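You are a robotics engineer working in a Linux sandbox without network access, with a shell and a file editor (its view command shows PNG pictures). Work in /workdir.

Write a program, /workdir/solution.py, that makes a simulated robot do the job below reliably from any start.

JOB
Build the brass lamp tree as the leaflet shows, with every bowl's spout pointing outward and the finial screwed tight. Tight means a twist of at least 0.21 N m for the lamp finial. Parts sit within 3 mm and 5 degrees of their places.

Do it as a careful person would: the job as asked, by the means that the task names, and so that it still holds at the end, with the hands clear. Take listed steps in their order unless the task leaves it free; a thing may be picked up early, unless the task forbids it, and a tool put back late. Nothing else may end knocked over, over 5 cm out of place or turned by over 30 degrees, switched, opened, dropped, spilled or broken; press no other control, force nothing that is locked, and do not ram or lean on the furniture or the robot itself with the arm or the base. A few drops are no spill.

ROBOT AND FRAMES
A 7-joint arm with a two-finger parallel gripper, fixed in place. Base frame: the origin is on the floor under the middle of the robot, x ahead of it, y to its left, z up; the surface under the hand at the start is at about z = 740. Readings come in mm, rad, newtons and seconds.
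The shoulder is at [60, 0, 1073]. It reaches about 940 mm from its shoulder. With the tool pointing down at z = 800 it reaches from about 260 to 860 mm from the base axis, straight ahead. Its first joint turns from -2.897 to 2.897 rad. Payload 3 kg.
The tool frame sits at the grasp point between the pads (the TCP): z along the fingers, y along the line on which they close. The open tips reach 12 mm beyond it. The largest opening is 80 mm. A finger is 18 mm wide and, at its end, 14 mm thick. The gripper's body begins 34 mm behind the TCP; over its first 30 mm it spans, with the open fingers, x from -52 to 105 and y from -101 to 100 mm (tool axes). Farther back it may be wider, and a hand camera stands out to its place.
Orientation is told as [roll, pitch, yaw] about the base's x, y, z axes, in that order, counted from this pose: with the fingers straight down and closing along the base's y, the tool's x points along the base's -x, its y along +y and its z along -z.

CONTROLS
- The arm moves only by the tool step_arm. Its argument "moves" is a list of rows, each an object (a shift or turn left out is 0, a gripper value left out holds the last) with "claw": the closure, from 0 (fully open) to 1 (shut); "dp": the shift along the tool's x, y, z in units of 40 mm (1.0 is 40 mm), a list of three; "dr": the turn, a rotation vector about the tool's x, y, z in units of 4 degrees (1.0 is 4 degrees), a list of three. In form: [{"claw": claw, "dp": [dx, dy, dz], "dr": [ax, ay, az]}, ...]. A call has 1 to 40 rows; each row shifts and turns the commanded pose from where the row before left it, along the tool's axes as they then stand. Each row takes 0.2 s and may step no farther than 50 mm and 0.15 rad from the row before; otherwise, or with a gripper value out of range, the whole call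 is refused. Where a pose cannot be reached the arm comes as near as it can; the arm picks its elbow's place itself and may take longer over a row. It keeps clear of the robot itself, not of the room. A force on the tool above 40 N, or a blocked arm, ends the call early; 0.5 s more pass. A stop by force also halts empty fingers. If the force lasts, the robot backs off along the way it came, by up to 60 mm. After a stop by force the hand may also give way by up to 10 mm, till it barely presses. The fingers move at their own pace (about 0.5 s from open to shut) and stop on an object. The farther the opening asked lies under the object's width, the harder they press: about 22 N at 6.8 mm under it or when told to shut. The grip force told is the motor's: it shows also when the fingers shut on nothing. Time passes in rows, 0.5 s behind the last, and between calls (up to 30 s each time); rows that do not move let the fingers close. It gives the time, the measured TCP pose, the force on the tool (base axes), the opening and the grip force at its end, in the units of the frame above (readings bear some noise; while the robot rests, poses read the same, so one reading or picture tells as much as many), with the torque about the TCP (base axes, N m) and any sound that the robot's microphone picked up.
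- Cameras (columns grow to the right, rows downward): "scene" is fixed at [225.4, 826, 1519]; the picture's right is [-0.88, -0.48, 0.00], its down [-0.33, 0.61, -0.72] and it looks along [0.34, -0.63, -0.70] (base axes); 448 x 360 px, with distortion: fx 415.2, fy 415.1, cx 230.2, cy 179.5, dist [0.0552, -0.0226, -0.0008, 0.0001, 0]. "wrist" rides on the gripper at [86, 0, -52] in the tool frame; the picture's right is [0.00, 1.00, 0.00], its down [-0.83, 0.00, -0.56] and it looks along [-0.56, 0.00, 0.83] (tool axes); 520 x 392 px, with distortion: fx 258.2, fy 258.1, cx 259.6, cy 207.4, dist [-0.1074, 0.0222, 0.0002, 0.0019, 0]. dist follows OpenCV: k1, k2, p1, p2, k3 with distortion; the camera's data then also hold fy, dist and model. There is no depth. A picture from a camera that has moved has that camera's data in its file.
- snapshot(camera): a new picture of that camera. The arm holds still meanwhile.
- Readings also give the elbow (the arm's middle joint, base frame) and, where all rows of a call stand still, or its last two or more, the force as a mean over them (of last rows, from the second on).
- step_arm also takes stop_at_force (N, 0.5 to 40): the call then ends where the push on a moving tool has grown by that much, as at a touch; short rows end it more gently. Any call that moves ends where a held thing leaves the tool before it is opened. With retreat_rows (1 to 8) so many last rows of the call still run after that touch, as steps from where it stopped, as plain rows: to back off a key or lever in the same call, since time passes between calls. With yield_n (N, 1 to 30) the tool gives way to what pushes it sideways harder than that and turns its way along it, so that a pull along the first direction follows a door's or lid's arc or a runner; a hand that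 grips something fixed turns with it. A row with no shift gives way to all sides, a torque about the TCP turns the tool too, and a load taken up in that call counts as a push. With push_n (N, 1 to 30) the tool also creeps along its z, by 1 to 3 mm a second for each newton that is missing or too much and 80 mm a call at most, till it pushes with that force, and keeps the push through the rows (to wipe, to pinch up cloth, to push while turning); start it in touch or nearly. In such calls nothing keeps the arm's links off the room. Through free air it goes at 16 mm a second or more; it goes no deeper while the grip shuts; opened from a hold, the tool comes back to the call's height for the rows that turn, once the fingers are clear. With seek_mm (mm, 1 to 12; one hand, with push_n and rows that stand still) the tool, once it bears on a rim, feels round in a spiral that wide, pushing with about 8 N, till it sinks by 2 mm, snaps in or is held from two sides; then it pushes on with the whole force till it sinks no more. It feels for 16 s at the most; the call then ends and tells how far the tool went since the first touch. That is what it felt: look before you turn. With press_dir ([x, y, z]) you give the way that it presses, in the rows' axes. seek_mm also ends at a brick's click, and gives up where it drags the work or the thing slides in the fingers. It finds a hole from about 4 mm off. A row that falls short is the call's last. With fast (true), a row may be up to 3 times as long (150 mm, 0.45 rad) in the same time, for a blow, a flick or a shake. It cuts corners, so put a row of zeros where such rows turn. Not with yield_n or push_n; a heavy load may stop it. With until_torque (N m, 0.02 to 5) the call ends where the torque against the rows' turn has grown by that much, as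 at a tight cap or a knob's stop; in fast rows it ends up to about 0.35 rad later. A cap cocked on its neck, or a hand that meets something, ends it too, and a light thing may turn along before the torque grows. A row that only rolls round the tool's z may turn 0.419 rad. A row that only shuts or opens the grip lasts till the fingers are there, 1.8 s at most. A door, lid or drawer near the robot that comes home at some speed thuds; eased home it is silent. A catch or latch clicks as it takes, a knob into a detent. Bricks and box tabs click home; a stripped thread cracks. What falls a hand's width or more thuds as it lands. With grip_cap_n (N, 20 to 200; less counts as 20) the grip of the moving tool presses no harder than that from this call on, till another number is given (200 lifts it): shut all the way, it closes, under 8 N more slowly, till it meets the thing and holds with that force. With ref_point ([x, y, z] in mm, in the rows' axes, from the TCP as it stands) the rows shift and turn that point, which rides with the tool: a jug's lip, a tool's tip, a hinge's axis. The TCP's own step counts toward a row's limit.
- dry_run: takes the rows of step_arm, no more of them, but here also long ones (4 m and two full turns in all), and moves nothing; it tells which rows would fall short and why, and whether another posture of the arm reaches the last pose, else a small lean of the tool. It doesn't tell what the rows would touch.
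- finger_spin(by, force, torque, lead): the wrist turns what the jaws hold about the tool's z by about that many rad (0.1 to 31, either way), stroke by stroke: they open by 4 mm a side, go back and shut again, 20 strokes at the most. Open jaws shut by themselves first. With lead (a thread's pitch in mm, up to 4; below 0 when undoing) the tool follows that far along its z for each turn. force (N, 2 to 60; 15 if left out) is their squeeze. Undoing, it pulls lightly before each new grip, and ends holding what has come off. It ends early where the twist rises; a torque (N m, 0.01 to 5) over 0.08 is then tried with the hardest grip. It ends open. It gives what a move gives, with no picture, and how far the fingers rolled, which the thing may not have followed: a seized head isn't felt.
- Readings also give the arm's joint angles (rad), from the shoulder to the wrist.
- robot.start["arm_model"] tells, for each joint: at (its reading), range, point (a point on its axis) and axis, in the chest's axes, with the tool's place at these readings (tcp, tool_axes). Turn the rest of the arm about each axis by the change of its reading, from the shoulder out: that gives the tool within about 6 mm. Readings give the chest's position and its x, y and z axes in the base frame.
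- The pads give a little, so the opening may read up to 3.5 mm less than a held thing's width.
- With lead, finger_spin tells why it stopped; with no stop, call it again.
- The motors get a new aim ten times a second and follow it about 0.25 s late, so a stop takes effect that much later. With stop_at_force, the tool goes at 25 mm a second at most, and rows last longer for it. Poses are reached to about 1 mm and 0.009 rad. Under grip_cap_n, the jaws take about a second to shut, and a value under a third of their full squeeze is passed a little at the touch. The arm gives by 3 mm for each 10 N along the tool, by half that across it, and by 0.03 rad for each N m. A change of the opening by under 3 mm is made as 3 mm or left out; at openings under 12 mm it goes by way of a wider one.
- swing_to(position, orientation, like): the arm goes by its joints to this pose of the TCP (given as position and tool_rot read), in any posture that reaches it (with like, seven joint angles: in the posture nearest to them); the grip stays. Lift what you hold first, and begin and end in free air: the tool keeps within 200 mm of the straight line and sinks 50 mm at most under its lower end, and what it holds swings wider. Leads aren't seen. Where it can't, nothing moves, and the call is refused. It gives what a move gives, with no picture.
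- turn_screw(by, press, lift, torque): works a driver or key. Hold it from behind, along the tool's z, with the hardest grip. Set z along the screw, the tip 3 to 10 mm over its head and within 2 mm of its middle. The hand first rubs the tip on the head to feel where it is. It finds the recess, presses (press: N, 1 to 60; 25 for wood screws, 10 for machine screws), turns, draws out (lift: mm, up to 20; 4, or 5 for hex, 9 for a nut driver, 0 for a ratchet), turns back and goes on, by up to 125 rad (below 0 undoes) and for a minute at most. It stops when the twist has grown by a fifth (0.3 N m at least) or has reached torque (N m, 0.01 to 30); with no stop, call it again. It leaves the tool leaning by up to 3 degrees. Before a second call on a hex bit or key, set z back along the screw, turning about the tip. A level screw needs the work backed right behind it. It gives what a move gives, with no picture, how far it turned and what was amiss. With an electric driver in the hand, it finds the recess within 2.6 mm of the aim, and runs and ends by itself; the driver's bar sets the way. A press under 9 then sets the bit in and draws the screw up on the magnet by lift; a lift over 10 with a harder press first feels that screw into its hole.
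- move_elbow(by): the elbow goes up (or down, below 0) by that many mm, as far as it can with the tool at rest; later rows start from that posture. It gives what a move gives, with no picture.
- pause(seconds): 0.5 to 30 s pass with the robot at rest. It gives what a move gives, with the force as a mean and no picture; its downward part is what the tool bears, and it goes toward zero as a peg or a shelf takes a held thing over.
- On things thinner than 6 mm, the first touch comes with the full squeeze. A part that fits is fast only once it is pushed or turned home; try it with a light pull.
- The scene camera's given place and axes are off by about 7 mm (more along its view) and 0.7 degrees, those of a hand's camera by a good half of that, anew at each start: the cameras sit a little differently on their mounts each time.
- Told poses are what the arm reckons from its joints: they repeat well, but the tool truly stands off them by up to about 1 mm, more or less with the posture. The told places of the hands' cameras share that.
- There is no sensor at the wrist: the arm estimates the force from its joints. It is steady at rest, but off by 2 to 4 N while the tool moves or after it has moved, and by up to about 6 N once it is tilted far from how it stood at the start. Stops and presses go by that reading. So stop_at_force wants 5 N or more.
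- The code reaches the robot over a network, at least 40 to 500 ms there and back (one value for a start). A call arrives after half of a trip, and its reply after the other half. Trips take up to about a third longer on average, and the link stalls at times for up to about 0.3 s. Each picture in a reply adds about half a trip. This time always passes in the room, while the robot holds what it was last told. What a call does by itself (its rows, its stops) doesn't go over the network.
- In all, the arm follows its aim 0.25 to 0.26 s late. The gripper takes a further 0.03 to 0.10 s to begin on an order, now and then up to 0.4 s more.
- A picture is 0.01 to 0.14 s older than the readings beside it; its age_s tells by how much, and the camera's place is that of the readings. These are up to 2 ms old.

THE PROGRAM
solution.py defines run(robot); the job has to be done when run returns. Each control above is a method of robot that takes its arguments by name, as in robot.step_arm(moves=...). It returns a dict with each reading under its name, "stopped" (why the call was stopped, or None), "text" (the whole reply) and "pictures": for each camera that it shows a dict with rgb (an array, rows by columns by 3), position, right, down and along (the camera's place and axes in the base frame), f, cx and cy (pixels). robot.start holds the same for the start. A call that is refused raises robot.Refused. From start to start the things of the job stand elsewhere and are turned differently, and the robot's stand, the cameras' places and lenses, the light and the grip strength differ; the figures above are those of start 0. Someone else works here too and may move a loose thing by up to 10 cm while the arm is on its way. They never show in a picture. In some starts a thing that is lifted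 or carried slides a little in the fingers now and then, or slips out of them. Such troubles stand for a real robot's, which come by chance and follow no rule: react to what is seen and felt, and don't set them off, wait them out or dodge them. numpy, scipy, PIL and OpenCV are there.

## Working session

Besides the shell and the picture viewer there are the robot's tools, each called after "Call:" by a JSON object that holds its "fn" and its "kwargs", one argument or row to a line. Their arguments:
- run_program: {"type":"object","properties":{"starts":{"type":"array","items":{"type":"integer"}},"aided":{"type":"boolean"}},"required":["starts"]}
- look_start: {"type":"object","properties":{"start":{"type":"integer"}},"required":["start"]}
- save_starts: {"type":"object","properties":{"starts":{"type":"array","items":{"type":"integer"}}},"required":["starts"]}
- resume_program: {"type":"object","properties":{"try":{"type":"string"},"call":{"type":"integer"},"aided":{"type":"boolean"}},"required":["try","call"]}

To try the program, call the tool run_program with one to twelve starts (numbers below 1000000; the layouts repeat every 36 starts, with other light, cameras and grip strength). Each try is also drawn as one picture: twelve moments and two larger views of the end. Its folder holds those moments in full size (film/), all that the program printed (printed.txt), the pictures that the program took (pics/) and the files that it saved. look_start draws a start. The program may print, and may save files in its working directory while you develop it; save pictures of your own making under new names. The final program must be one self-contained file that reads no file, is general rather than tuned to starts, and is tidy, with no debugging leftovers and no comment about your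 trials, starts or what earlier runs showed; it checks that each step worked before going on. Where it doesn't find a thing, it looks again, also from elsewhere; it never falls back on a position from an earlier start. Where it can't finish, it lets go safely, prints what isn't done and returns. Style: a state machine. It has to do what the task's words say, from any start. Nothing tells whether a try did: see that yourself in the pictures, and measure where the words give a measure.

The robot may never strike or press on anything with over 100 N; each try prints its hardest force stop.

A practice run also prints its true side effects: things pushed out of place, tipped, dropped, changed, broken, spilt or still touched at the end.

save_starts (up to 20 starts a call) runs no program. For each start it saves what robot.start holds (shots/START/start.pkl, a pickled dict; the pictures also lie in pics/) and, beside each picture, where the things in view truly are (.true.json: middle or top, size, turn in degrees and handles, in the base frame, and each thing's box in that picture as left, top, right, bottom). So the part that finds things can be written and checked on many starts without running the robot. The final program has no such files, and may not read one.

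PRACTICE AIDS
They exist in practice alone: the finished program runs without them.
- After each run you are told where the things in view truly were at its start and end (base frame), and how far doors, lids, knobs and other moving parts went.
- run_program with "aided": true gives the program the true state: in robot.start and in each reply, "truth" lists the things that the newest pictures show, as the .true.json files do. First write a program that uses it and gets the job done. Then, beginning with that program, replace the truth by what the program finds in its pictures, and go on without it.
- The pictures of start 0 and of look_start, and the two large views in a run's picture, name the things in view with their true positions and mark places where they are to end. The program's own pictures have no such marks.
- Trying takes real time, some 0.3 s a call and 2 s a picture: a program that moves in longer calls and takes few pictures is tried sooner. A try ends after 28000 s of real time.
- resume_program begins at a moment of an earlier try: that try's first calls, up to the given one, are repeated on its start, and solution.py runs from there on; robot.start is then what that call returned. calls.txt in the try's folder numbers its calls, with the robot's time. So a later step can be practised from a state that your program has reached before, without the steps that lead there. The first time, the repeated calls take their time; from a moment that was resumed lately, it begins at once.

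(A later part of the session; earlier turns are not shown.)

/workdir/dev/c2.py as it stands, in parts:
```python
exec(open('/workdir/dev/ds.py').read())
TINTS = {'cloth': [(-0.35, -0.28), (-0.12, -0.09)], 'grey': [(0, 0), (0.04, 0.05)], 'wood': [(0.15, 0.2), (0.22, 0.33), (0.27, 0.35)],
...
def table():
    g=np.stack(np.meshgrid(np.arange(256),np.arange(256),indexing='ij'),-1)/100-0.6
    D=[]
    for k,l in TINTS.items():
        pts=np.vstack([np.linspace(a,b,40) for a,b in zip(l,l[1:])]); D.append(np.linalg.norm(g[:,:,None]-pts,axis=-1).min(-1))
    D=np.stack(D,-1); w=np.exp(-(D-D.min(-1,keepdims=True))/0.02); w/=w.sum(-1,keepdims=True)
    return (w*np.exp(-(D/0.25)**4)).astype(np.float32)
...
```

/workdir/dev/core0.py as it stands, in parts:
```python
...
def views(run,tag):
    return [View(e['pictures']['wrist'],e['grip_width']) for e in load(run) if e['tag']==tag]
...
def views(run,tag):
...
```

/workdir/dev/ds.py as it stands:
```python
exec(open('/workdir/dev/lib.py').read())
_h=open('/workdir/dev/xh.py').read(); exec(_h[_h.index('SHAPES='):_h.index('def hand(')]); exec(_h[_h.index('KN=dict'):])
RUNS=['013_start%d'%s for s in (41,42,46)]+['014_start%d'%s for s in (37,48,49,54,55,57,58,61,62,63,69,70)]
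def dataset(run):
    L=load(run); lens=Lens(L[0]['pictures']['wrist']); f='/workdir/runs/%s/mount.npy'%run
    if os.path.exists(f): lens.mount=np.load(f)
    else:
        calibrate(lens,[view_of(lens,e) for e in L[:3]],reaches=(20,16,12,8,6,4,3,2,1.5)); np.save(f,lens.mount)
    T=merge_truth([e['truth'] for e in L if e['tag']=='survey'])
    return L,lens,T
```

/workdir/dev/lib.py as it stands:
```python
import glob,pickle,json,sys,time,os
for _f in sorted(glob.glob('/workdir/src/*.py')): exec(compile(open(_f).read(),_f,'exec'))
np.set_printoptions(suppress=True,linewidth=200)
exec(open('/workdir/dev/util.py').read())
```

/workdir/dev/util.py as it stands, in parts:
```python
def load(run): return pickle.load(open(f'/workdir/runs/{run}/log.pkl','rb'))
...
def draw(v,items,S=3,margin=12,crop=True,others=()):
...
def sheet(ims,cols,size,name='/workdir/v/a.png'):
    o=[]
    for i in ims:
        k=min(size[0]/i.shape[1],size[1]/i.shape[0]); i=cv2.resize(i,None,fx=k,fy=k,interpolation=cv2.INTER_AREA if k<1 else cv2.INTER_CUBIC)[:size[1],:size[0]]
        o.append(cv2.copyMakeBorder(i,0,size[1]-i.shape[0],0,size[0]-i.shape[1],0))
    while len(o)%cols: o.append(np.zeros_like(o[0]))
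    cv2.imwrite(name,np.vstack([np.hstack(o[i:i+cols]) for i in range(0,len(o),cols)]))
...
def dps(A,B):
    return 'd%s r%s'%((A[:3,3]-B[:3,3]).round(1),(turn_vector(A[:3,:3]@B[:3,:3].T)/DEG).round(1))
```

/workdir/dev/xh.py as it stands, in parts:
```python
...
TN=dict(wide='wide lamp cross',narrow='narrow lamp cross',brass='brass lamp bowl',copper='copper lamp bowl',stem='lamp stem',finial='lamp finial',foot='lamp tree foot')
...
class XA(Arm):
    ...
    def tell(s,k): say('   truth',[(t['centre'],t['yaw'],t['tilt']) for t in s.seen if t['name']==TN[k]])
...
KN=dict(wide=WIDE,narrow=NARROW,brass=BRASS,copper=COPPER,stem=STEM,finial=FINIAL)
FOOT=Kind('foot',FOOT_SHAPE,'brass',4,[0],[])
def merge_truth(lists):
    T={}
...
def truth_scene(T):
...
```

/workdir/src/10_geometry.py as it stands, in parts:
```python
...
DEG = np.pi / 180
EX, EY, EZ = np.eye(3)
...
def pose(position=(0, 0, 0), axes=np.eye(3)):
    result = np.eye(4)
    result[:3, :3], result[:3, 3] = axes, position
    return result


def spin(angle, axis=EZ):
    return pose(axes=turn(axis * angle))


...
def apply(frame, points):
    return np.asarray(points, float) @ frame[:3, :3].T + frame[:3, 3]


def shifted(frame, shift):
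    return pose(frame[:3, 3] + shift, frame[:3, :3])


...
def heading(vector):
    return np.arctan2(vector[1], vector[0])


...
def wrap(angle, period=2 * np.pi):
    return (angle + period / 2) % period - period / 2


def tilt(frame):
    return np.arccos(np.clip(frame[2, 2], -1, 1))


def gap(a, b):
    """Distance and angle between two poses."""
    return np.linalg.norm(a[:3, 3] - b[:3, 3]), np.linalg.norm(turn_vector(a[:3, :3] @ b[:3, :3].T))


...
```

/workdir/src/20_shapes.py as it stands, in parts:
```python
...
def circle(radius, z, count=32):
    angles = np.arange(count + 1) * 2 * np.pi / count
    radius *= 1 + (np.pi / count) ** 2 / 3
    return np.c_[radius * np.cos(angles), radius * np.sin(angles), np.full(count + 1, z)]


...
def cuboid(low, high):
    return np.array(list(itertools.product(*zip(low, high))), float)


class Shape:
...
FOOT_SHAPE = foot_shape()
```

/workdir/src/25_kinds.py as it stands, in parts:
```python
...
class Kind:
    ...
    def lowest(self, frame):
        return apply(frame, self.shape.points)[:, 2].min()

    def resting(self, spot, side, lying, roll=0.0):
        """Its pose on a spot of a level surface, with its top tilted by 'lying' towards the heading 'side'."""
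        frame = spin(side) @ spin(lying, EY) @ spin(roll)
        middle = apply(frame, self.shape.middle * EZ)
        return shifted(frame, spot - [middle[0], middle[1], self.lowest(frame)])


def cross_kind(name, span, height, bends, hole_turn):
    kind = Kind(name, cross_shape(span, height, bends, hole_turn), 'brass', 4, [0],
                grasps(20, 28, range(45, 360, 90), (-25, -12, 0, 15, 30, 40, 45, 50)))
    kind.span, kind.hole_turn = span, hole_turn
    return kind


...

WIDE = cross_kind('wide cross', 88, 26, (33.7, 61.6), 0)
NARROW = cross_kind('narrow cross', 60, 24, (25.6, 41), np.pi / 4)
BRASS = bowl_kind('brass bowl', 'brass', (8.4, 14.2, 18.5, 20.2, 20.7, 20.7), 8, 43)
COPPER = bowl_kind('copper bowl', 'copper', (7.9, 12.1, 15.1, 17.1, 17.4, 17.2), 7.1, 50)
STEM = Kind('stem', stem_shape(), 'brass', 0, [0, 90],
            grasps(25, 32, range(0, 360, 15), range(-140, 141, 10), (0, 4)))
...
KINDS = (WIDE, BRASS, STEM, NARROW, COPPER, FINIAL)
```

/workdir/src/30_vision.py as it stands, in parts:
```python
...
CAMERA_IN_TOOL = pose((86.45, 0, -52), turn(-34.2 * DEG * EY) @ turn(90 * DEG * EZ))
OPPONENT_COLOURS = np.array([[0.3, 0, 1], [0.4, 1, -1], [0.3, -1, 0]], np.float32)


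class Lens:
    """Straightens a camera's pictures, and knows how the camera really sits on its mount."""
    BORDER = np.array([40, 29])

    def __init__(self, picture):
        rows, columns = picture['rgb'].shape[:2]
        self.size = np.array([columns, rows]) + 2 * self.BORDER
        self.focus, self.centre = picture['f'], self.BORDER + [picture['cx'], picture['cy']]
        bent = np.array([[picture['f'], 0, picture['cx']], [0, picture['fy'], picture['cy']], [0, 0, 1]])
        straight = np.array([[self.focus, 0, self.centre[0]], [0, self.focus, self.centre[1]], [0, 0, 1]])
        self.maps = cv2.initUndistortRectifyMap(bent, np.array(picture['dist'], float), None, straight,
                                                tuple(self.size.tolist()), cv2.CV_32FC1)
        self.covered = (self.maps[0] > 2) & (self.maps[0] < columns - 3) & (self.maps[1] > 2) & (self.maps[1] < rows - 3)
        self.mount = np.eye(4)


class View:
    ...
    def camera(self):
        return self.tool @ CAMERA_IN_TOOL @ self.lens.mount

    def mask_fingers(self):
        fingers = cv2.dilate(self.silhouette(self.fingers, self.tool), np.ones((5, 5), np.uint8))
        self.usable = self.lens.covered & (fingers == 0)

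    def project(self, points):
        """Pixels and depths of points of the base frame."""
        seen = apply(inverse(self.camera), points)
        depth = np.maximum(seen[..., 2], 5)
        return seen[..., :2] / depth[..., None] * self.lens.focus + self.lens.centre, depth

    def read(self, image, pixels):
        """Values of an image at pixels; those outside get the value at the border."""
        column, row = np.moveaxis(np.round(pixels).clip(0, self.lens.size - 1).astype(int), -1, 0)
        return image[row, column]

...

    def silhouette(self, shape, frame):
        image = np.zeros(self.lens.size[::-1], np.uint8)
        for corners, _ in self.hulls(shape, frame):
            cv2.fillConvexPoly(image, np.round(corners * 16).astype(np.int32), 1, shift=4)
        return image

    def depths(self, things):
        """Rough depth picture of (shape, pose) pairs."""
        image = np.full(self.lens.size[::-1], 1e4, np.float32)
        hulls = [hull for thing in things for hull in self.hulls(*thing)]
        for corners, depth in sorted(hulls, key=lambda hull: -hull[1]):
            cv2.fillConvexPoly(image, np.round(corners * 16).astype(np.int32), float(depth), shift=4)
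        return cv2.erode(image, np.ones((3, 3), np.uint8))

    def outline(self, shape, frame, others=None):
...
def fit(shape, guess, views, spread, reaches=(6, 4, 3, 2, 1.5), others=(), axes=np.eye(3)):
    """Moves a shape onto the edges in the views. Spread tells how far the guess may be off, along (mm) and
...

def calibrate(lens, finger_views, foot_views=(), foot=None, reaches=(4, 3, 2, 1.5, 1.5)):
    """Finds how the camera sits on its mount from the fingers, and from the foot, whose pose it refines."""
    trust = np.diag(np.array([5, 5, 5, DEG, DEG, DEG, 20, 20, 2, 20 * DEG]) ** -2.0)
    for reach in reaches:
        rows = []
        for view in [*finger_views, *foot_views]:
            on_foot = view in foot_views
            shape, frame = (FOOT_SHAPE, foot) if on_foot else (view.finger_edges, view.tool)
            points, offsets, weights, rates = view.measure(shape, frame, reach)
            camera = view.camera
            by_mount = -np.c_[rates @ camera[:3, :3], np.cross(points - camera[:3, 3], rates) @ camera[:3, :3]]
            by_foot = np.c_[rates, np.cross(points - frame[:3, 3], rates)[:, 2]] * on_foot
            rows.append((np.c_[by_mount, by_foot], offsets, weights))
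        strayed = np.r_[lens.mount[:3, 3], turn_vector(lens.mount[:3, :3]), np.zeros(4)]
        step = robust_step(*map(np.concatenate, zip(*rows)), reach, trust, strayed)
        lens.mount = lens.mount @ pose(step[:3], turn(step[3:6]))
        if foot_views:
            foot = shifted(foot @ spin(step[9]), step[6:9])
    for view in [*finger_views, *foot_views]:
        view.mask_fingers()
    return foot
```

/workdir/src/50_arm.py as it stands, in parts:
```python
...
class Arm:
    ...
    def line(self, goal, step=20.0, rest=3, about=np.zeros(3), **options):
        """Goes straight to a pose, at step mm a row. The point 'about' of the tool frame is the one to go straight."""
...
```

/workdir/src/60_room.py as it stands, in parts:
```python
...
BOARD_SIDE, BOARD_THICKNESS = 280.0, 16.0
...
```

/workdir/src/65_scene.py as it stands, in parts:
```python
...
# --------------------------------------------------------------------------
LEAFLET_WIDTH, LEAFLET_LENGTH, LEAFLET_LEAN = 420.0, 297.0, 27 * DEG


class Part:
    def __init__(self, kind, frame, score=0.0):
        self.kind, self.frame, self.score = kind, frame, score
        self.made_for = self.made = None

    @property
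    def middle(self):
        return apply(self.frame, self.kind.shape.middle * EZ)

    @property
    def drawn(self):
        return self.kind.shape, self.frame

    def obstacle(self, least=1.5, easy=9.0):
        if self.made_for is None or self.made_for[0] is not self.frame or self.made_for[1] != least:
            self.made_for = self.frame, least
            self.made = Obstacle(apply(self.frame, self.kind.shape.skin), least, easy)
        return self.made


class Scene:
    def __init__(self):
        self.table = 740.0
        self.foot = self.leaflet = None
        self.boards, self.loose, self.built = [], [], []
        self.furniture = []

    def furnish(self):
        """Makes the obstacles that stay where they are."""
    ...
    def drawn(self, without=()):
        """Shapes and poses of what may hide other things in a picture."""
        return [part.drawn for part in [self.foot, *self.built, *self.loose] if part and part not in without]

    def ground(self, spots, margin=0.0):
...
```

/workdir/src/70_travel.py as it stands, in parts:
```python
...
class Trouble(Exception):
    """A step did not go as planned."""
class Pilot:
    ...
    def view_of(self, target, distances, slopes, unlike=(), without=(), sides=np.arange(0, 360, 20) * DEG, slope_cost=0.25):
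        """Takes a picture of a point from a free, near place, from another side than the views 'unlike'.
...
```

View /workdir/v/a.png

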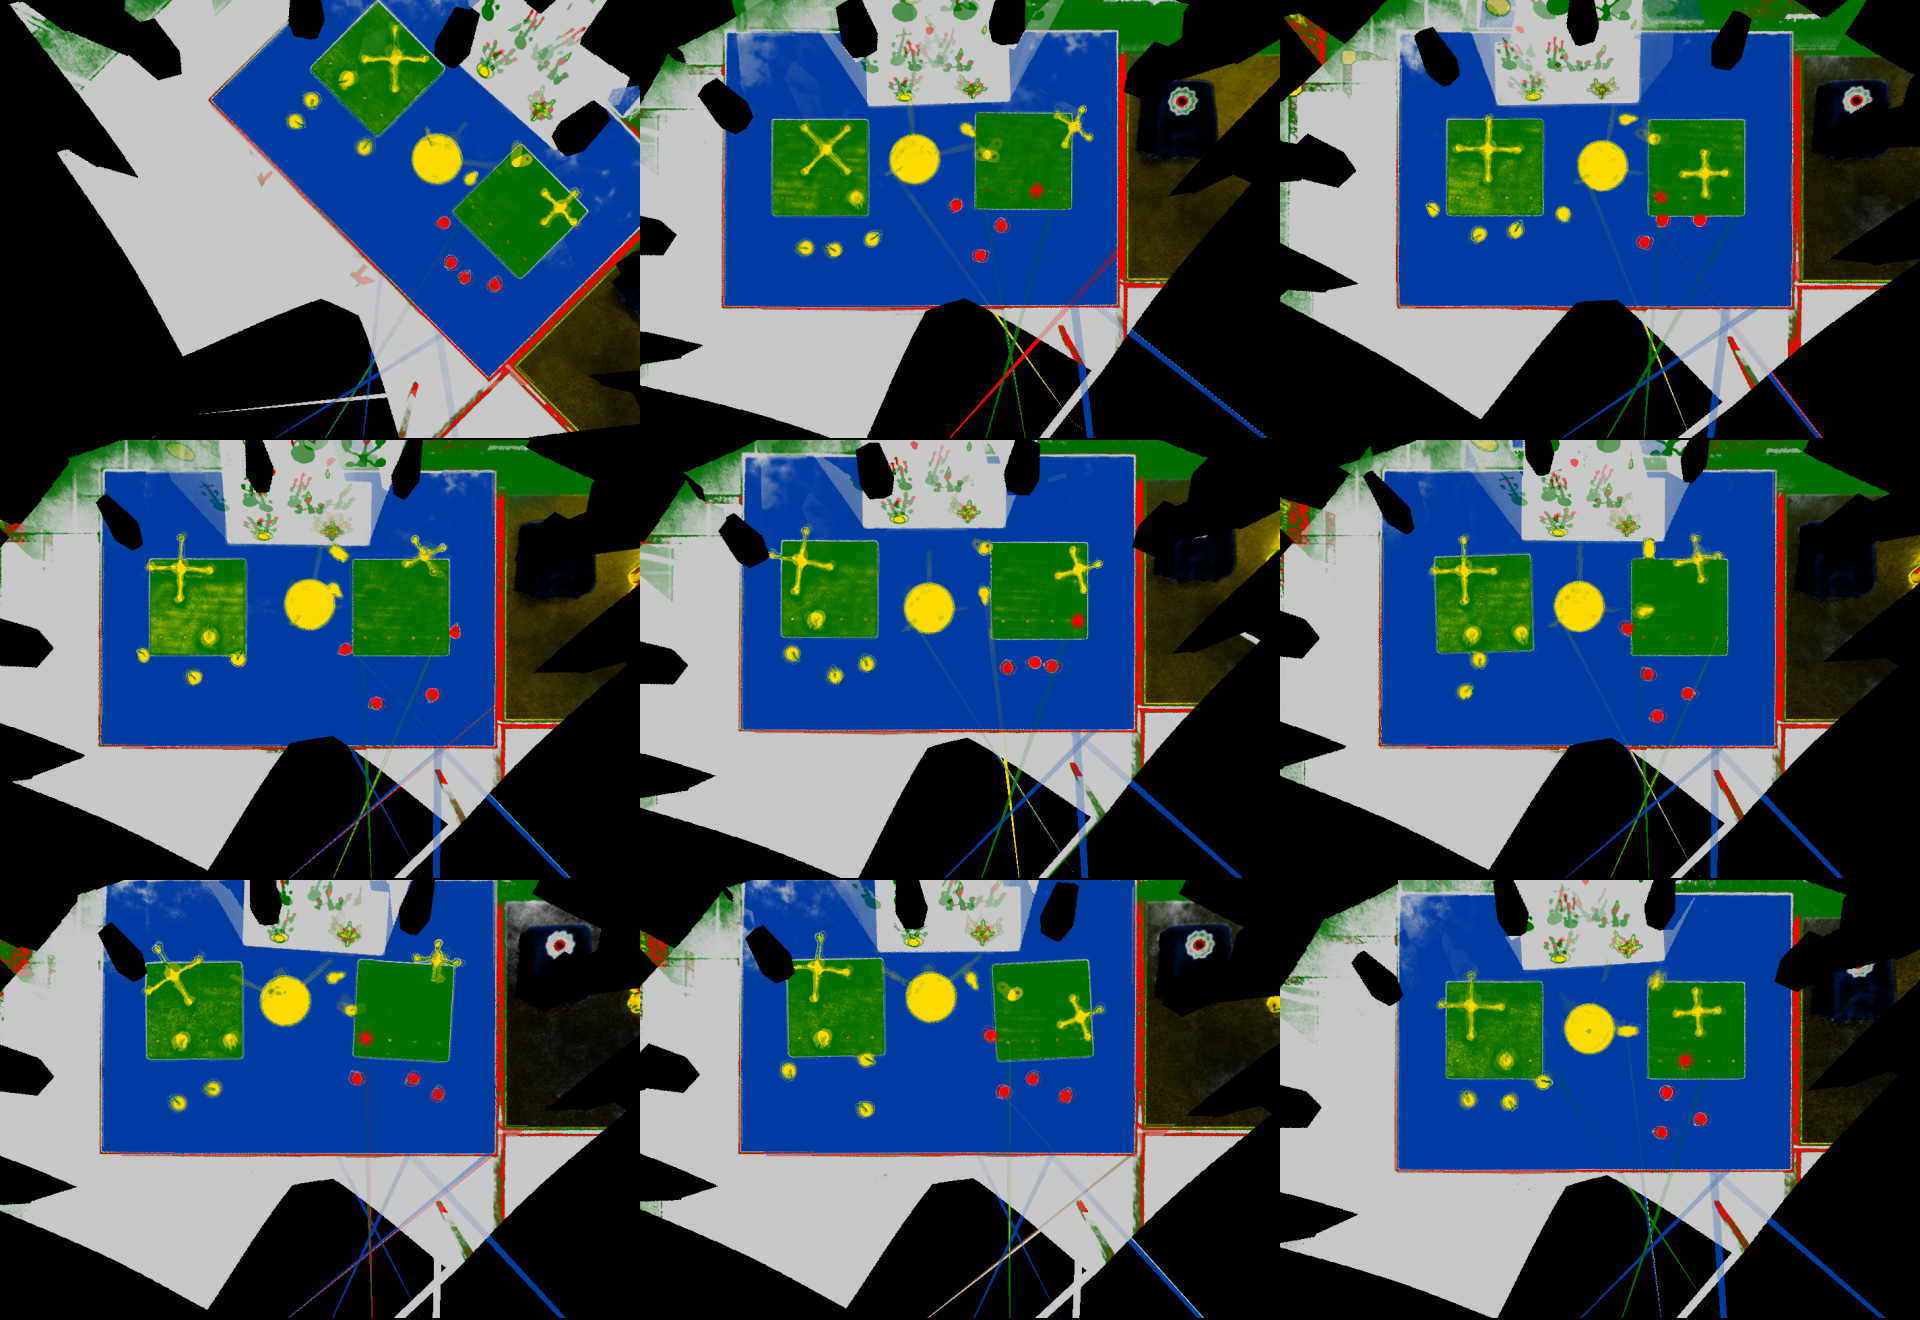

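```bash
cd /workdir; python - <<'E'
import re
p='src/30_vision.py'; s=open(p).read()
s=s.replace('''OPPONENT_COLOURS = np.array([[0.3, 0, 1], [0.4, 1, -1], [0.3, -1, 0]], np.float32)
''','''OPPONENT_COLOURS = np.array([[0.3, 0, 1], [0.4, 1, -1], [0.3, -1, 0]], np.float32)
TINTS = {       # as lines in the plane of log(red / green) and log(green / blue), which shadows leave alone
    'cloth': [(-0.35, -0.28), (-0.12, -0.09)],
    'grey': [(0, 0), (0.04, 0.05)],
    'wood': [(0.14, 0.2), (0.19, 0.36), (0.27, 0.36)],
    'brass': [(0.1, 0.42), (0.32, 0.6), (0.5, 1.0), (0.6, 1.6)],
    'copper': [(0.3, 0.15), (0.68, 0.42), (1.5, 0.6)]}


@functools.cache
def tint_tables():
    """For each tint, how much the points of that plane belong to it; in steps of 0.01 from -0.6."""
    plane = np.moveaxis(np.mgrid[:256, :256], 0, -1) / 100 - 0.6
    lines = [np.vstack([np.linspace(a, b, 40) for a, b in zip(line, line[1:])]) for line in TINTS.values()]
    away = np.array([np.linalg.norm(plane[:, :, None] - line, axis=-1).min(-1) for line in lines])
    shares = np.exp((away.min(0) - away) / 0.02)
    return dict(zip(TINTS, (shares / shares.sum(0) * np.exp(-(away / 0.25) ** 4)).astype(np.float32)))
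''')
s=s.replace('''        self.mount = np.eye(4)

''','''        self.covered[[0, -1]] = self.covered[:, [0, -1]] = False
        self.mount, self.white = np.eye(4), np.zeros(2)

''',1)
s=s.replace('''    def mask_fingers(self):
''','''    @property
    def chroma(self):
        return -np.diff(np.log(cv2.GaussianBlur(self.rgb, (0, 0), 0.7) + 8))

    @functools.cached_property
    def tints(self):
        red, green = np.moveaxis(np.round((self.chroma - self.lens.white + 0.6) * 100).clip(0, 255).astype(int), -1, 0)
        return {name: table[red, green] for name, table in tint_tables().items()}

    def mask_fingers(self):
''',1)
s=s.replace('''    def silhouette(self, shape, frame):
        image = np.zeros(self.lens.size[::-1], np.uint8)
        for corners, _ in self.hulls(shape, frame):
            cv2.fillConvexPoly(image, np.round(corners * 16).astype(np.int32), 1, shift=4)
        return image
''','''    def silhouette(self, shape, frame):
        return painted(self.lens.size, [(corners, 1) for corners, _ in self.hulls(shape, frame)])

    def free(self, things, margin=2):
        """The pixels that neither the fingers nor these (shape, pose) pairs take up."""
        taken = painted(self.lens.size, [(corners, 1) for thing in things for corners, _ in self.hulls(*thing)])
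        return self.usable & (cv2.dilate(taken, np.ones((2 * margin + 1,) * 2, np.uint8)) == 0)
''')
s=s.replace('''        image = np.full(self.lens.size[::-1], 1e4, np.float32)
        hulls = [hull for thing in things for hull in self.hulls(*thing)]
        for corners, depth in sorted(hulls, key=lambda hull: -hull[1]):
            cv2.fillConvexPoly(image, np.round(corners * 16).astype(np.int32), float(depth), shift=4)
        return cv2.erode(image, np.ones((3, 3), np.uint8))
''','''        hulls = sorted((hull for thing in things for hull in self.hulls(*thing)), key=lambda hull: -hull[1])
        return cv2.erode(painted(self.lens.size, hulls, 1e4), np.ones((3, 3), np.uint8))
''')
s=s.replace('''class Lens:''','''def painted(size, patches, ground=0.0):
    """An image of convex patches, given as corners and a value."""
    image = np.full(tuple(size)[::-1], ground, np.float32)
    for corners, value in patches:
        cv2.fillConvexPoly(image, np.round(corners * 16).astype(np.int32), float(value), shift=4)
    return image


class Lens:''',1)
s=s.replace('''        view.mask_fingers()
    return foot
''','''        view.mask_fingers()
    view = finger_views[0]
    lens.white = np.median(view.chroma[(view.silhouette(view.fingers, view.tool) > 0) & lens.covered
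                                       & (view.rgb.mean(2) > 90)], axis=0)
    return foot
''')
open(p,'w').write(s)
p='src/25_kinds.py'; s=open(p).read()
s=s.replace('''        return shifted(frame, spot - [middle[0], middle[1], self.lowest(frame)])
''','''        return shifted(frame, spot - [middle[0], middle[1], self.lowest(frame)])

    @functools.cached_property
    def rests(self):
        """All the ways it may rest at the origin, in coarse steps."""
        rolls = np.arange(0, 360, 20) * DEG / self.symmetry if self.symmetry else [0]
        return [self.resting(np.zeros(3), side * DEG, lying, roll) for lying in self.tilts
                for side in (range(0, 360, 20) if np.sin(lying) > 0.1 else [0]) for roll in rolls]
''')
s=s.replace('''WIDE = cross_kind(''','''FOOT = Kind('foot', FOOT_SHAPE, 'brass', 4, [0], [])
WIDE = cross_kind(''')
open(p,'w').write(s)
E
cat > src/66_finding.py <<'E'
# --------------------------------------------------------------------------
# Finding things: roughly on a chart made of several views, then exactly in close views.
# --------------------------------------------------------------------------
class Chart:
    """The tints of some views, laid onto a level plane round the robot. Known things are left out."""
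    CELL, CELLS = 3.0, 700

    def __init__(self, views, height, known=()):
        self.corner = np.array([-self.CELL * self.CELLS / 2] * 2 + [height])
        spots = self.spot(np.moveaxis(np.mgrid[:self.CELLS, :self.CELLS][::-1], 0, -1)).astype(np.float32)
        self.tints, total = dict.fromkeys(TINTS, 0), 0.01
        for view in views:
            pixels, depth = view.project(spots)
            pixels, eye = pixels.astype(np.float32), view.camera[:3, 3].astype(np.float32)
            weight = cv2.remap(view.free(known).astype(np.float32), pixels, None, cv2.INTER_NEAREST) * (depth > 5)
            weight *= ((eye[2] - height) ** 2 / ((spots - eye) ** 2).sum(-1)) ** 2
            total = total + weight
            for name in TINTS:
                self.tints[name] = self.tints[name] + weight * cv2.remap(view.tints[name], pixels, None, cv2.INTER_LINEAR)
        self.tints = {name: (image / total).astype(np.float32) for name, image in self.tints.items()}

    def spot(self, cells):
        return self.corner + np.asarray(cells) @ np.eye(2, 3) * self.CELL

    def area(self, points):
        """1 within the convex hull of some points."""
        cells = cv2.convexHull(((points - self.corner)[:, :2] / self.CELL).astype(np.float32))[:, 0]
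        return painted((self.CELLS, self.CELLS), [(cells, 1)])

    def table_outline(self):
        cloth = cv2.morphologyEx((self.tints['cloth'] > 0.5).astype(np.uint8), cv2.MORPH_OPEN, np.ones((5, 5)))
        outlines = cv2.findContours(cloth, cv2.RETR_EXTERNAL, cv2.CHAIN_APPROX_SIMPLE)[0]
        if not outlines:
            raise Trouble('the table is not in sight')
        return self.spot(cv2.convexHull(max(outlines, key=cv2.contourArea))[:, 0])

    def match(self, image, pattern, angles=(0,)):
        """Where a pattern of (points, weight) patches fits the image best, and the mean weighted value there."""
        half = int(max(np.linalg.norm(points[:, :2], axis=1).max() for points, _ in pattern) / self.CELL) + 1
        best = -np.inf, None
        for angle in angles:
            patches = [((apply(spin(angle), points)[:, :2] / self.CELL + half).astype(np.float32), weight)
                       for points, weight in pattern]
            kernel = painted((2 * half + 1,) * 2, [(cv2.convexHull(cells)[:, 0], weight) for cells, weight in patches])
            _, score, _, cell = cv2.minMaxLoc(cv2.filter2D(image, -1, kernel / np.abs(kernel).sum()))
            if score > best[0]:
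                best = score, shifted(spin(angle), self.spot(cell))
        return best


def find_furniture(scene, views):
    """Enters the table's outline, the foot, the boards and the leaflet into the scene."""
    chart = Chart(views, scene.table + 8)
    scene.outline = chart.table_outline()
    tints, on_table = chart.tints, chart.area(scene.outline)
    score, foot = chart.match((tints['brass'] - tints['cloth'] - tints['wood']) * on_table, [(circle(73, 0), 1)])
    if score < 0.6:
        raise Trouble('the foot is not in sight')
    foot = fit(FOOT_SHAPE, shifted(foot, -8 * EZ), views, (6, 6, 1, 0.1, 0.1, 0.1))[0]
    scene.foot, scene.boards = Part(FOOT, foot), []

    half = BOARD_SIDE / 2
    board_shape = Shape([cuboid((-half, -half, -1), (half, half, 0))])
    wood = (tints['wood'] - tints['cloth']) * on_table
    while True:
        score, board = chart.match(wood, [(board_shape.points, 1)], np.arange(0, 90, 3) * DEG)
        if score < 0.6:
            break
        wood *= 1 - chart.area(apply(board, board_shape.points))
        board = shifted(board, EZ * (BOARD_THICKNESS - 8))
        scene.boards.append(fit(board_shape, board, views, (6, 6, 0.1, 0.05, 0.05, 3), others=scene.drawn())[0])

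    half = LEAFLET_WIDTH / 2
    foot_line = [(cuboid((-25, -half - 25, 0), (20, half + 25, 0)), -1), (cuboid((0, -half, 0), (40, half, 0)), 1)]
    angles = heading(foot[:3, 3]) + np.arange(-45, 46, 3) * DEG
    score, leaflet = chart.match((tints['grey'] - tints['cloth']) * on_table, foot_line, angles)
    if score > 0.4:
        leaflet = shifted(leaflet, -8 * EZ) @ spin(LEAFLET_LEAN, EY)
        scene.leaflet = fit(LEAFLET_SHAPE, leaflet, views, (8, 8, 0.5, 0.1, 0.1, 3), (9, 6, 4, 3, 2), scene.drawn())[0]
    scene.furnish()


def sightings(scene, views, kinds, searched=()):
    """Spots with metal that no known thing accounts for, each with the kinds of part that it may be."""
    chart = Chart(views, scene.table + 18, scene.drawn())
    open_area = chart.area(scene.outline)
    open_area = cv2.erode(open_area, np.ones((11, 11)))
    for spot in searched:
        open_area *= 1 - chart.area(spot + circle(25, 0))
    crosses = [kind for kind in kinds if kind.symmetry == 4]
    for kind in crosses:
        pattern = [(kind.shape.points[piece], 1) for piece in kind.shape.pieces]
        score, frame = chart.match(chart.tints['brass'] * open_area, pattern, np.arange(0, 90, 5) * DEG)
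        if score > 0.3 and all(np.linalg.norm(frame[:3, 3] - spot) > 25 for spot in searched):
            return [(frame[:3, 3], crosses + [kind for kind in kinds if kind.metal == 'brass' and kind not in crosses])]
    found = []
    for metal in ('brass', 'copper'):
        image = chart.tints[metal] * open_area
        suspects = [kind for kind in kinds if kind.metal == metal and kind not in crosses]
        while suspects and len(found) < 24:
            score, frame = chart.match(image, [(circle(13, 0), 1)])
            if score < 0.3:
                break
            image *= 1 - chart.area(apply(frame, circle(32, 0)))
            found.append((frame[:3, 3], suspects))
    return found


def evidence(view, metal, known):
    """Above 0 where a view shows this metal, below 0 where it shows something else, 0 where it can't tell."""
    others = sum(view.tints[name] for name in TINTS if name not in (metal, 'grey'))
    return (view.tints[metal] - others) * view.free(known, 1)


def gain(views, images, shape, frame):
    """The evidence within a shape's silhouettes, in square mm."""
    return sum((image * view.silhouette(shape, frame)).sum() * (view.project(apply(frame, shape.middle))[1] / view.lens.focus) ** 2
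               for view, image in zip(views, images))


def rough_poses(kind, views, images, spot, reach=24.0):
    """Each rest of a kind at its best place near a spot of the table, by falling evidence."""
    steps = np.arange(-reach, reach + 1, 2)
    shifts = np.array(list(itertools.product(steps, steps, (0, 6, 11, BOARD_THICKNESS))))
    gains = np.zeros((len(kind.rests), len(shifts)))
    for view, image in zip(views, images):
        centre, depth = view.project(spot + 15 * EZ)
        scale = min(1.0, 0.8 * depth / view.lens.focus)
        moves = np.round((view.project(spot + 15 * EZ + shifts)[0] - centre) * scale).astype(int)
        half, slack = int((kind.shape.radius + 12) * 1.3 * scale * view.lens.focus / depth), np.abs(moves).max()
        to_patch = np.c_[np.eye(2) * scale, half + slack - centre * scale]
        patch = cv2.warpAffine(cv2.GaussianBlur(image, (0, 0), 0.5 / scale), to_patch, (2 * (half + slack) + 1,) * 2)
        for row, rest in zip(gains, kind.rests):
            hulls = view.hulls(kind.shape, shifted(rest, spot))
            template = painted((2 * half + 1,) * 2, [((corners - centre) * scale + half, 1) for corners, _ in hulls])
            sums = cv2.matchTemplate(patch, template, cv2.TM_CCORR)
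            row += sums[moves[:, 1] + slack, moves[:, 0] + slack] * (depth / view.lens.focus / scale) ** 2
    return [(gains[k].max(), shifted(kind.rests[k], spot + shifts[gains[k].argmax()])) for k in np.argsort(-gains.max(1))]


def alike(kind, a, b):
    """How far two poses of a part are turned against each other, its symmetry aside."""
    if not kind.symmetry:
        upright = a[:3, 2] @ b[:3, 2]
        return np.arccos(np.clip(abs(upright) if kind is STEM else upright, -1, 1))
    return min(gap(a @ spin(2 * np.pi * k / kind.symmetry), b)[1] for k in range(kind.symmetry))


def identify(scene, views, spot, kinds):
    """The part that accounts best for what the views show at a spot, or None."""
    known = scene.drawn()
    images = {metal: [evidence(view, metal, known) for view in views] for metal in {kind.metal for kind in kinds}}
    spot = np.array([*spot[:2], scene.table])
    guesses = [(value, kind, frame) for kind in kinds for value, frame in rough_poses(kind, views, images[kind.metal], spot)]
    guesses.sort(key=lambda guess: -guess[0])
    most, tried, parts = max(guesses[0][0], 100), [], []
    for value, kind, guess in guesses:
        rivals = [frame for other, frame in tried if other is kind]
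        if value < 0.7 * most or len(rivals) >= 6 or any(alike(kind, guess, frame) < 35 * DEG for frame in rivals):
            continue
        tried.append((kind, guess))
        frame, support = fit(kind.shape, guess, views, (4, 4, 4, 10, 10, 10), (6, 5, 4, 3, 2, 1.5), known)
        parts.append(Part(kind, frame, support + gain(views, images[kind.metal], kind.shape, frame) / most))
        parts[-1].support = support
    parts.sort(key=lambda part: -part.score)
    return parts


E
python - <<'E'
p='/workdir/src/65_scene.py'; s=open(p).read()
s=s.replace('''27 * DEG
''','''27 * DEG
LEAFLET_SHAPE = Shape([cuboid((0, -LEAFLET_WIDTH / 2, 0), (1, LEAFLET_WIDTH / 2, LEAFLET_LENGTH))])
''',1)
s=s.replace("self.foot = self.leaflet = None","self.outline = self.foot = self.leaflet = None")
s=s.replace('''        return [part.drawn for part in [self.foot, *self.built, *self.loose] if part and part not in without]
''','''        things = [part.drawn for part in [self.foot, *self.built, *self.loose] if part and part not in without]
        return things if self.leaflet is None else things + [(LEAFLET_SHAPE, self.leaflet)]
''')
open(p,'w').write(s)
p='/workdir/dev/ds.py'; s=open(p).read()
s=s.replace("    T=merge","    calibrate(lens,[view_of(lens,L[0])],reaches=())\n    T=merge")
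open(p,'w').write(s)
p='/workdir/dev/xh.py'; s=open(p).read()
s=s.replace("FOOT=Kind('foot',FOOT_SHAPE,'brass',4,[0],[])\n","")
open(p,'w').write(s)
E
cat > dev/c3.py <<'E'
exec(open('/workdir/dev/ds.py').read())
for run in RUNS:
    L,lens,T=dataset(run); V=[view_of(lens,e) for e in L[3:10]]; ts=truth_scene(T); sc=Scene(); t0=time.time()
    find_furniture(sc,V); t1=time.time()
    o=[run,'%.1fs'%(t1-t0),'foot',(sc.foot.frame-ts.foot.frame)[:3,3].round(1),'boards',len(sc.boards)]
    for b in sc.boards:
        t=min(ts.boards,key=lambda t:gap(t,b)[0]); o+=[(b-t)[:2,3].round(1),round(wrap(heading(b[:3,0])-heading(t[:3,0]),np.pi/2)/DEG,1)]
    o+=['leaf',None if sc.leaflet is None else dps(sc.leaflet,ts.leaflet)]
    print(*o)
    pickle.dump((sc.outline,sc.foot.frame,sc.boards,sc.leaflet),open('/workdir/runs/%s/furn.pkl'%run,'wb'))
E
python dev/c3.py
```

```text
013_start41 6.6s foot [-0.6  0.5  0.6] boards 2 [-1.3  0.3] -0.1 [-0.8 -0.1] -0.1 leaf d[-27.3 -34.2   0.1] r[0.  0.  0.2]
013_start42 5.2s foot [-0.6  2.  -0.1] boards 2 [-0.2  1.9] -0.3 [-1.2  1.2] 0.1 leaf d[0.4 1.8 0.7] r[ 0.   0.1 -0. ]
013_start46 7.0s foot [-1.6 -0.8  0.8] boards 2 [-1.  -1.6] -0.1 [-1.9 -1. ] -0.1 leaf d[ 0.4 -1.   1.3] r[-0.1  0.1 -0. ]
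014_start37 5.9s foot [-0.1 -0.9 -0. ] boards 2 [-0.2 -1. ] -0.0 [ 0.  -0.4] -0.1 leaf d[ 1.5 -1.6  1.3] r[0.1 0.1 0.1]
014_start48 6.4s foot [-1.  -1.   0.4] boards 2 [-1.7  0. ] -0.0 [-1.6 -1.4] -0.2 leaf d[ 0.7 -1.2  0.3] r[-0.   0.   0.1]
014_start49 5.3s foot [ 0.1 -0.2  0.3] boards 2 [-0.3 -0.7] -0.0 [-0.1 -0.2] -0.2 leaf d[2.3 0.5 1.2] r[ 0.1  0.1 -0.5]
014_start54 7.1s foot [-1.3 -1.6  1. ] boards 2 [-1.9 -0.2] -0.5 [-1.1 -2.5] -0.4 leaf d[ 0.7 -2.5  0. ] r[ 0.1  0.1 -0. ]
014_start55 7.1s foot [-0.6  0.2  1.1] boards 2 [-0.6  0.2] 0.0 [-0.   0.4] -0.0 leaf d[ 1.9 -0.9  0.1] r[0.  0.  0.4]
014_start57 6.9s foot [-0.7  0.1  2. ] boards 2 [-0.7 -0.7] -0.1 [ 0.2 -0.6] -0.1 leaf d[ 2.6 -0.5  1.3] r[ 0.   0.1 -0.2]
014_start58 7.0s foot [-0.9 -0.   0.7] boards 2 [-0.8  0.6] 0.0 [-0.5 -0.1] -0.3 leaf d[ 1.4 -1.4  0.7] r[-0.   0.   0.3]
014_start61 6.4s foot [-0.4  0.2  0.5] boards 2 [0.2 0.4] 0.0 [-0.6  0.2] -0.1 leaf d[ 0.7 -2.   0.1] r[0.  0.  0.4]
014_start62 4.7s foot [ 0.3 -0.6  0.6] boards 2 [-0.1 -0. ] 0.4 [-0.3 -0.4] 0.1 leaf d[3.  0.1 0.4] r[0.  0.1 0.1]
014_start63 6.3s foot [-1.5 -0.8  1.5] boards 2 [-1.7 -0.2] -0.1 [-1.3 -1.8] -0.0 leaf d[ 0.4 -0.8  0.6] r[ 0.   0.1 -0.2]
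014_start69 6.7s foot [-0.5  0.6 -0.2] boards 2 [-0.2  0.5] -0.0 [-0.1  0.5] -0.0 leaf d[ 2.4  1.  -0.3] r[ 0.   0.  -0.4]
014_start70 5.7s foot [-1.4 -0.7  0.9] boards 2 [-0.9  0.1] 0.0 [-1.4 -0.8] 0.1 leaf d[ 0.8 -0.7  0.9] r[0.1 0.1 0.3]
```

```bash
cd /workdir; python - <<'E'
p='src/66_finding.py'; s=open(p).read()
s=s.replace('''        scene.leaflet = fit(LEAFLET_SHAPE, leaflet, views, (8, 8, 0.5, 0.1, 0.1, 3), (9, 6, 4, 3, 2), scene.drawn())[0]
''','''        scene.leaflet = best_fit(LEAFLET_SHAPE, [leaflet @ pose(EY * aside) for aside in range(-60, 61, 20)], views,
                                 (8, 8, 0.5, 0.1, 0.1, 3), (8, 5, 3, 2), scene.drawn())[0]
''')
s=s.replace('''        spots = self.spot(np.moveaxis(np.mgrid[:self.CELLS, :self.CELLS][::-1], 0, -1)).astype(np.float32)
        self.tints, total = dict.fromkeys(TINTS, 0), 0.01
        for view in views:
            pixels, depth = view.project(spots)
            pixels, eye = pixels.astype(np.float32), view.camera[:3, 3].astype(np.float32)
            weight = cv2.remap(view.free(known).astype(np.float32), pixels, None, cv2.INTER_NEAREST) * (depth > 5)
            weight *= ((eye[2] - height) ** 2 / ((spots - eye) ** 2).sum(-1)) ** 2
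            total = total + weight
            for name in TINTS:
                self.tints[name] = self.tints[name] + weight * cv2.remap(view.tints[name], pixels, None, cv2.INTER_LINEAR)
        self.tints = {name: (image / total).astype(np.float32) for name, image in self.tints.items()}
''','''        sums = np.zeros((len(TINTS) + 1, self.CELLS, self.CELLS), np.float32)
        for view in views:
            weight = view.free(known) * view.steepness ** 4
            seen = view.camera[:3, :3].T @ np.c_[EX * self.CELL, EY * self.CELL, self.corner - view.camera[:3, 3]]
            for total, image in zip(sums, [1, *view.tints.values()]):
                total += cv2.warpPerspective(weight * image, view.lens.matrix @ seen, total.shape,
                                             flags=cv2.INTER_LINEAR | cv2.WARP_INVERSE_MAP) * (seen[2] @ self.grid > 0).reshape(total.shape)
        self.tints = dict(zip(TINTS, sums[1:] / (sums[0] + 0.01)))
''')
s=s.replace(''' * (seen[2] @ self.grid > 0).reshape(total.shape)''',''' * ahead''')
s=s.replace('''            for total, image in zip(sums''','''            ahead = seen[2, 0] * np.arange(self.CELLS) + seen[2, 1] * np.arange(self.CELLS)[:, None] + seen[2, 2] > 0
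            for total, image in zip(sums''')
open(p,'w').write(s)
p='src/30_vision.py'; s=open(p).read()
s=s.replace('''        straight = np.array(''','''        self.matrix = np.array(''').replace("None, straight,","None, self.matrix,")
s=s.replace('''    @property
    def chroma(self):''','''    @property
    def steepness(self):
        """For each pixel, the sine of the angle by which it looks down."""
        rows, columns = (np.mgrid[:self.lens.size[1], :self.lens.size[0]] - self.lens.centre[::-1, None, None]) / self.lens.focus
        right, down, along = -self.camera[2, :3]
        return np.maximum((right * columns + down * rows + along) / np.sqrt(columns ** 2 + rows ** 2 + 1), 0).astype(np.float32)

    @property
    def chroma(self):''')
s=s.replace('''def calibrate(''','''def best_fit(shape, guesses, *arguments):
    return max((fit(shape, guess, *arguments) for guess in guesses), key=lambda result: result[1])


def calibrate(''')
open(p,'w').write(s)
E
python dev/c3.py | cut -c1-150 | head -4
cat > dev/c4.py <<'E'
exec(open('/workdir/dev/ds.py').read())
def furn(run):
    sc=Scene(); sc.outline,f,sc.boards,sc.leaflet=pickle.load(open('/workdir/runs/%s/furn.pkl'%run,'rb')); sc.foot=Part(FOOT,f); return sc
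if __name__=='__main__':
  for run in RUNS[int(sys.argv[1])::2]:
    L,lens,T=dataset(run); V=[view_of(lens,e) for e in L[3:10]]; ts=truth_scene(T); sc=furn(run); t0=time.time(); searched=[]; o=[]
    kinds=list(KINDS)
    while True:
        S=sightings(sc,V,kinds,searched)
        if not S: break
        for spot,ks in S:
            t=min(ts.loose,key=lambda p:np.linalg.norm(np.array(p.t['centre'])[:2]-spot[:2])); d=np.linalg.norm(np.array(t.t['centre'])[:2]-spot[:2])
            searched.append(spot)
            if d<22 and t.kind in ks and t not in sc.loose:
                o.append('%s:%d'%(t.kind.name[:2],d)); 
                if t.kind.symmetry==4: t.frame=fit(t.kind.shape,t.frame,V,(3,3,3,10,10,3),(8,6,4,3,2))[0]; kinds.remove(t.kind)
                sc.loose.append(t)
            else: o.append('FALSE %s:%d%s'%(t.kind.name[:2],d,spot[:2]))
    print(run,'%.1fs'%(time.time()-t0),*o,'MISSED' if len(sc.loose)<12 else '',[(p.kind.name,p.t['centre']) for p in ts.loose if p not in sc.loose])
E
python dev/c4.py 0 > /tmp/o0 & python dev/c4.py 1 > /tmp/o1; wait; cat /tmp/o0 /tmp/o1
```

```text
013_start41 7.4s foot [-0.6  0.5  0.6] boards 2 [-1.3  0.3] -0.1 [-0.8 -0.1] -0.1 leaf d[ 0.1 -3.4  0.1] r[-0.   0.   0.2]
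013_start42 5.3s foot [-0.6  2.  -0.1] boards 2 [-0.2  1.9] -0.3 [-1.2  1.2] 0.1 leaf d[0.4 1.8 0.7] r[ 0.   0.1 -0.1]
013_start46 4.3s foot [-1.6 -0.8  0.8] boards 2 [-1.  -1.6] -0.1 [-1.9 -1. ] -0.1 leaf d[ 0.4 -1.   1.3] r[-0.1  0.1 -0. ]
014_start37 4.4s foot [-0.1 -0.9 -0. ] boards 2 [-0.2 -1. ] -0.0 [ 0.  -0.4] -0.1 leaf d[ 1.5 -1.6  1.4] r[0.1 0.1 0.1]
013_start41 3.2s wi:2 na:1 br:13 st:2 fi:12 br:7 br:8 br:7 co:6 co:2 co:3 co:3  []
013_start46 2.7s wi:0 na:2 br:1 fi:10 br:9 st:4 br:7 br:6 co:3 co:3 co:1 co:1  []
014_start48 2.5s wi:0 na:2 fi:7 br:10 br:8 br:7 st:2 br:7 co:2 co:4 co:5 co:5  []
014_start54 2.2s wi:2 na:3 fi:10 st:3 br:11 br:9 br:8 br:7 co:3 co:5 co:3 co:4  []
014_start57 2.3s wi:1 na:2 st:2 br:8 br:8 br:7 br:5 fi:8 co:6 co:6 co:6 co:4  []
014_start61 2.1s wi:1 na:2 st:6 br:7 fi:9 br:7 br:9 br:13 co:5 co:2 co:5 co:6  []
014_start63 2.0s wi:1 na:0 st:2 fi:9 br:8 br:12 br:10 br:7 co:3 co:5 co:2 co:2  []
014_start70 2.5s wi:2 na:2 st:3 fi:11 br:13 br:9 br:9 br:8 co:4 co:6 co:4 co:3  []
013_start42 3.0s wi:1 na:1 fi:10 st:1 br:10 br:6 br:10 br:5 co:0 co:2 co:3 co:2  []
014_start37 2.4s wi:2 na:1 st:2 fi:7 br:9 br:6 br:12 br:6 co:5 co:2 co:6 co:8  []
014_start49 2.1s wi:0 na:1 st:0 fi:10 br:8 br:8 br:12 br:10 co:2 co:7 co:5 co:3  []
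014_start55 2.2s wi:3 na:0 st:1 fi:10 br:12 br:10 br:7 br:8 co:3 co:3 co:3 co:1  []
014_start58 2.2s na:1 wi:3 st:1 fi:11 br:7 br:8 br:12 br:6 co:4 co:4 co:5 co:2  []
014_start62 2.2s wi:2 na:2 br:12 br:9 fi:16 br:5 st:1 br:6 co:6 co:5 co:3 co:9  []
014_start69 2.3s wi:1 na:2 fi:9 br:15 st:2 br:6 br:6 br:7 co:4 co:6 co:2 co:4  []
```

```bash
cd /workdir; sed -i 's/chart.match(image, \[(circle(13, 0), 1)\])/chart.match(image, [(circle(20, 0), 0.3), (circle(13, 0), 1)])/; s/if score < 0.3:/if score < 0.25:/' src/66_finding.py
cat > dev/c5.py <<'E'
exec(open('/workdir/dev/c4.py').read().split("if __name__")[0])
def truth_mid(k):
    return np.array({BRASS:(4,0,13.5),COPPER:(3.5,0,13.5)}.get(k,(0,0,k.height/2)))
def cases(run):
    L,lens,T=dataset(run); sc=furn(run)
    for i in range(10,len(L)-1,2):
        if L[i]['tag']!=L[i+1]['tag']: break
        V=[view_of(lens,e) for e in L[i:i+2]]; kind=[k for k in KINDS if k.name==L[i]['tag']][0]
        A=sum(np.eye(3)-np.outer(v.camera[:3,2],v.camera[:3,2]) for v in V); b=sum((np.eye(3)-np.outer(v.camera[:3,2],v.camera[:3,2]))@v.camera[:3,3] for v in V); p=np.linalg.solve(A,b)
        tn=[TN[k] for k in KN if KN[k] is kind][0]
        c=[[t for t in L[j]['truth'] if t['name']==tn and np.linalg.norm(t['centre']-p)<15] for j in (i,i+1)]
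        if not all(c): continue
        yield i,V,kind,c[0][0],sc
if __name__=='__main__':
  np.random.seed(0); R=[]
  for run in RUNS[int(sys.argv[1])::2]:
    for i,V,kind,t,sc in cases(run):
        ks=[WIDE,NARROW] if kind.symmetry==4 else [k for k in KINDS if k.metal==kind.metal and k.symmetry!=4]
        t0=time.time(); P=identify(sc,V,np.array(t['centre'])+np.random.uniform(-9,9,3),ks)
        R.append((run,i,kind.name,t,[(p.kind.name,p.frame,p.score,p.support) for p in P],time.time()-t0))
  pickle.dump(R,open('/tmp/id%s.pkl'%sys.argv[1],'wb'))
E
cat > dev/c6.py <<'E'
exec(open('/workdir/dev/c5.py').read().rsplit("if __name__",1)[0])
R=sum([pickle.load(open('/tmp/id%d.pkl'%k,'rb')) for k in (0,1)],[]); KK={k.name:k for k in KINDS}; G={}; bad=[]
def err(kind,f,t):
    d=apply(f,truth_mid(kind))-t['centre']; e=tilt(f)/DEG-t['tilt']
    y=0
    if kind.symmetry==1: y=wrap(heading(f[:3,1])/DEG-t['yaw'],360)
    if kind.symmetry==4: y=wrap(heading(f[:3,0])/DEG-t['yaw'],90)
    if kind is STEM: e=min(tilt(f),np.pi-tilt(f))/DEG-min(t['tilt'],180-t['tilt'])
    return d,e,y
for run,i,kn,t,P,dt in R:
    if not P: print('NONE',run,i,kn); continue
    k=KK[P[0][0]]; d,e,y=err(k,P[0][1],t)
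    riv=[p for p in P if p[0]!=P[0][0] or alike(k,p[1],P[0][1])>15*DEG]; m=P[0][2]-(riv[0][2] if riv else 0)
    ok=k.name==kn and np.linalg.norm(d)<3.5 and abs(e)<5 and (abs(y)<5 or t['tilt']>20)
    G.setdefault((kn,int(round(t['tilt']/45))*45),[]).append((np.linalg.norm(d),abs(e),abs(y),P[0][3],m,dt))
    if not ok or m<0.06: print('ok ' if ok else 'BAD',run,i,kn,t['tilt'],'->',k.name,d.round(1),round(e,1),round(y,1),'sup %.2f margin %.2f'%(P[0][3],m)); bad.append((run,i,P))
for g in sorted(G): A=np.array(G[g]); print(g,len(A),'med',np.median(A,0).round(2),'max',A.max(0)[:3].round(1),'min',A.min(0)[3:5].round(2))
if len(sys.argv)>1:
    ims=[]
    for run,i,P in bad[:12]:
        L,lens,T=dataset(run)
        for j in (i,i+1): ims.append(draw(view_of(lens,L[j]),[(KK[P[0][0]].shape,P[0][1])]))
    sheet(ims,6,(300,280))
E
export OMP_NUM_THREADS=1; time (python dev/c5.py 0 & python dev/c5.py 1; wait); python dev/c6.py 1
```

```text
ok  013_start41 22 copper bowl 180 -> copper bowl [ 0.3 -0.6  0.1] -2.0 1.7 sup 0.62 margin 0.05
BAD 014_start48 10 brass bowl 0 -> brass bowl [-0.4  1.1 17.5] 175.0 -162.6 sup 0.58 margin 0.02
BAD 014_start48 12 brass bowl 0 -> brass bowl [ 7.6  1.8 16.5] 173.6 -47.0 sup 0.48 margin 0.01
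ok  014_start54 18 copper bowl 0 -> copper bowl [ 1.3  0.1 -0.9] 2.7 -5.0 sup 0.43 margin 0.03
ok  014_start61 22 copper bowl 50 -> copper bowl [-0.1  0.6 -0. ] -1.7 1.0 sup 0.54 margin 0.05
BAD 014_start61 24 copper bowl 0 -> copper bowl [-0.6 -0.1  1.2] 6.1 -0.4 sup 0.50 margin 0.15
BAD 014_start61 28 copper bowl 0 -> copper bowl [ 0.2 -1.   0.6] 3.0 -7.9 sup 0.51 margin 0.08
BAD 014_start70 10 brass bowl 0 -> brass bowl [3.6 3.9 3.9] 36.2 7.5 sup 0.41 margin 0.08
ok  013_start42 18 copper bowl 180 -> copper bowl [-0.9  0.4 -0.2] -1.0 4.2 sup 0.72 margin 0.03
BAD 013_start42 24 narrow cross 15 -> narrow cross [ 0.3  2.8 -2. ] -7.0 0.2 sup 0.43 margin 1.62
BAD 014_start55 14 brass bowl 0 -> brass bowl [ 6.7  5.9 16.3] 174.9 48.6 sup 0.58 margin 0.03
BAD 014_start55 22 copper bowl 0 -> copper bowl [ 0.5 -0.9  0.3] 3.9 -8.9 sup 0.56 margin 0.21
BAD 014_start55 24 copper bowl 0 -> copper bowl [ 1.4  1.4 -0.2] 5.8 2.8 sup 0.57 margin 0.18
('brass bowl', 0) 23 med [0.75 1.6  1.95 0.59 0.18 1.24] max [ 18.6 175.  162.6] min [0.41 0.01]
('brass bowl', 45) 5 med [1.06 1.46 0.98 0.63 0.19 1.27] max [1.5 2.2 1.2] min [0.57 0.15]
('brass bowl', 180) 1 med [0.53 0.43 0.72 0.61 0.07 1.37] max [0.5 0.4 0.7] min [0.61 0.07]
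('copper bowl', 0) 21 med [1.08 2.11 0.38 0.57 0.21 0.97] max [2.  6.1 8.9] min [0.43 0.03]
('copper bowl', 45) 8 med [0.64 1.13 0.98 0.6  0.14 1.03] max [1.1 2.4 5.1] min [0.54 0.05]
('copper bowl', 180) 4 med [0.6  2.11 1.57 0.64 0.06 1.18] max [1.  3.  4.2] min [0.59 0.03]
('finial', 90) 15 med [0.77 0.95 0.   0.55 0.56 1.21] max [2.7 2.  0. ] min [0.43 0.37]
('narrow cross', 0) 15 med [0.84 0.24 0.26 0.61 1.69 0.25] max [3.5 7.  0.8] min [0.43 1.57]
('stem', 0) 8 med [0.6  0.23 0.   0.74 0.57 1.22] max [1.  0.5 0. ] min [0.63 0.46]
('stem', 90) 6 med [0.96 0.09 0.   0.61 0.48 1.2 ] max [1.3 4.2 0. ] min [0.47 0.29]
('wide cross', 0) 15 med [0.66 0.35 0.18 0.6  1.76 0.25] max [2.1 0.7 0.5] min [0.5  1.59]
real	1m4.665s
user	2m3.718s
sys	0m1.139s
```

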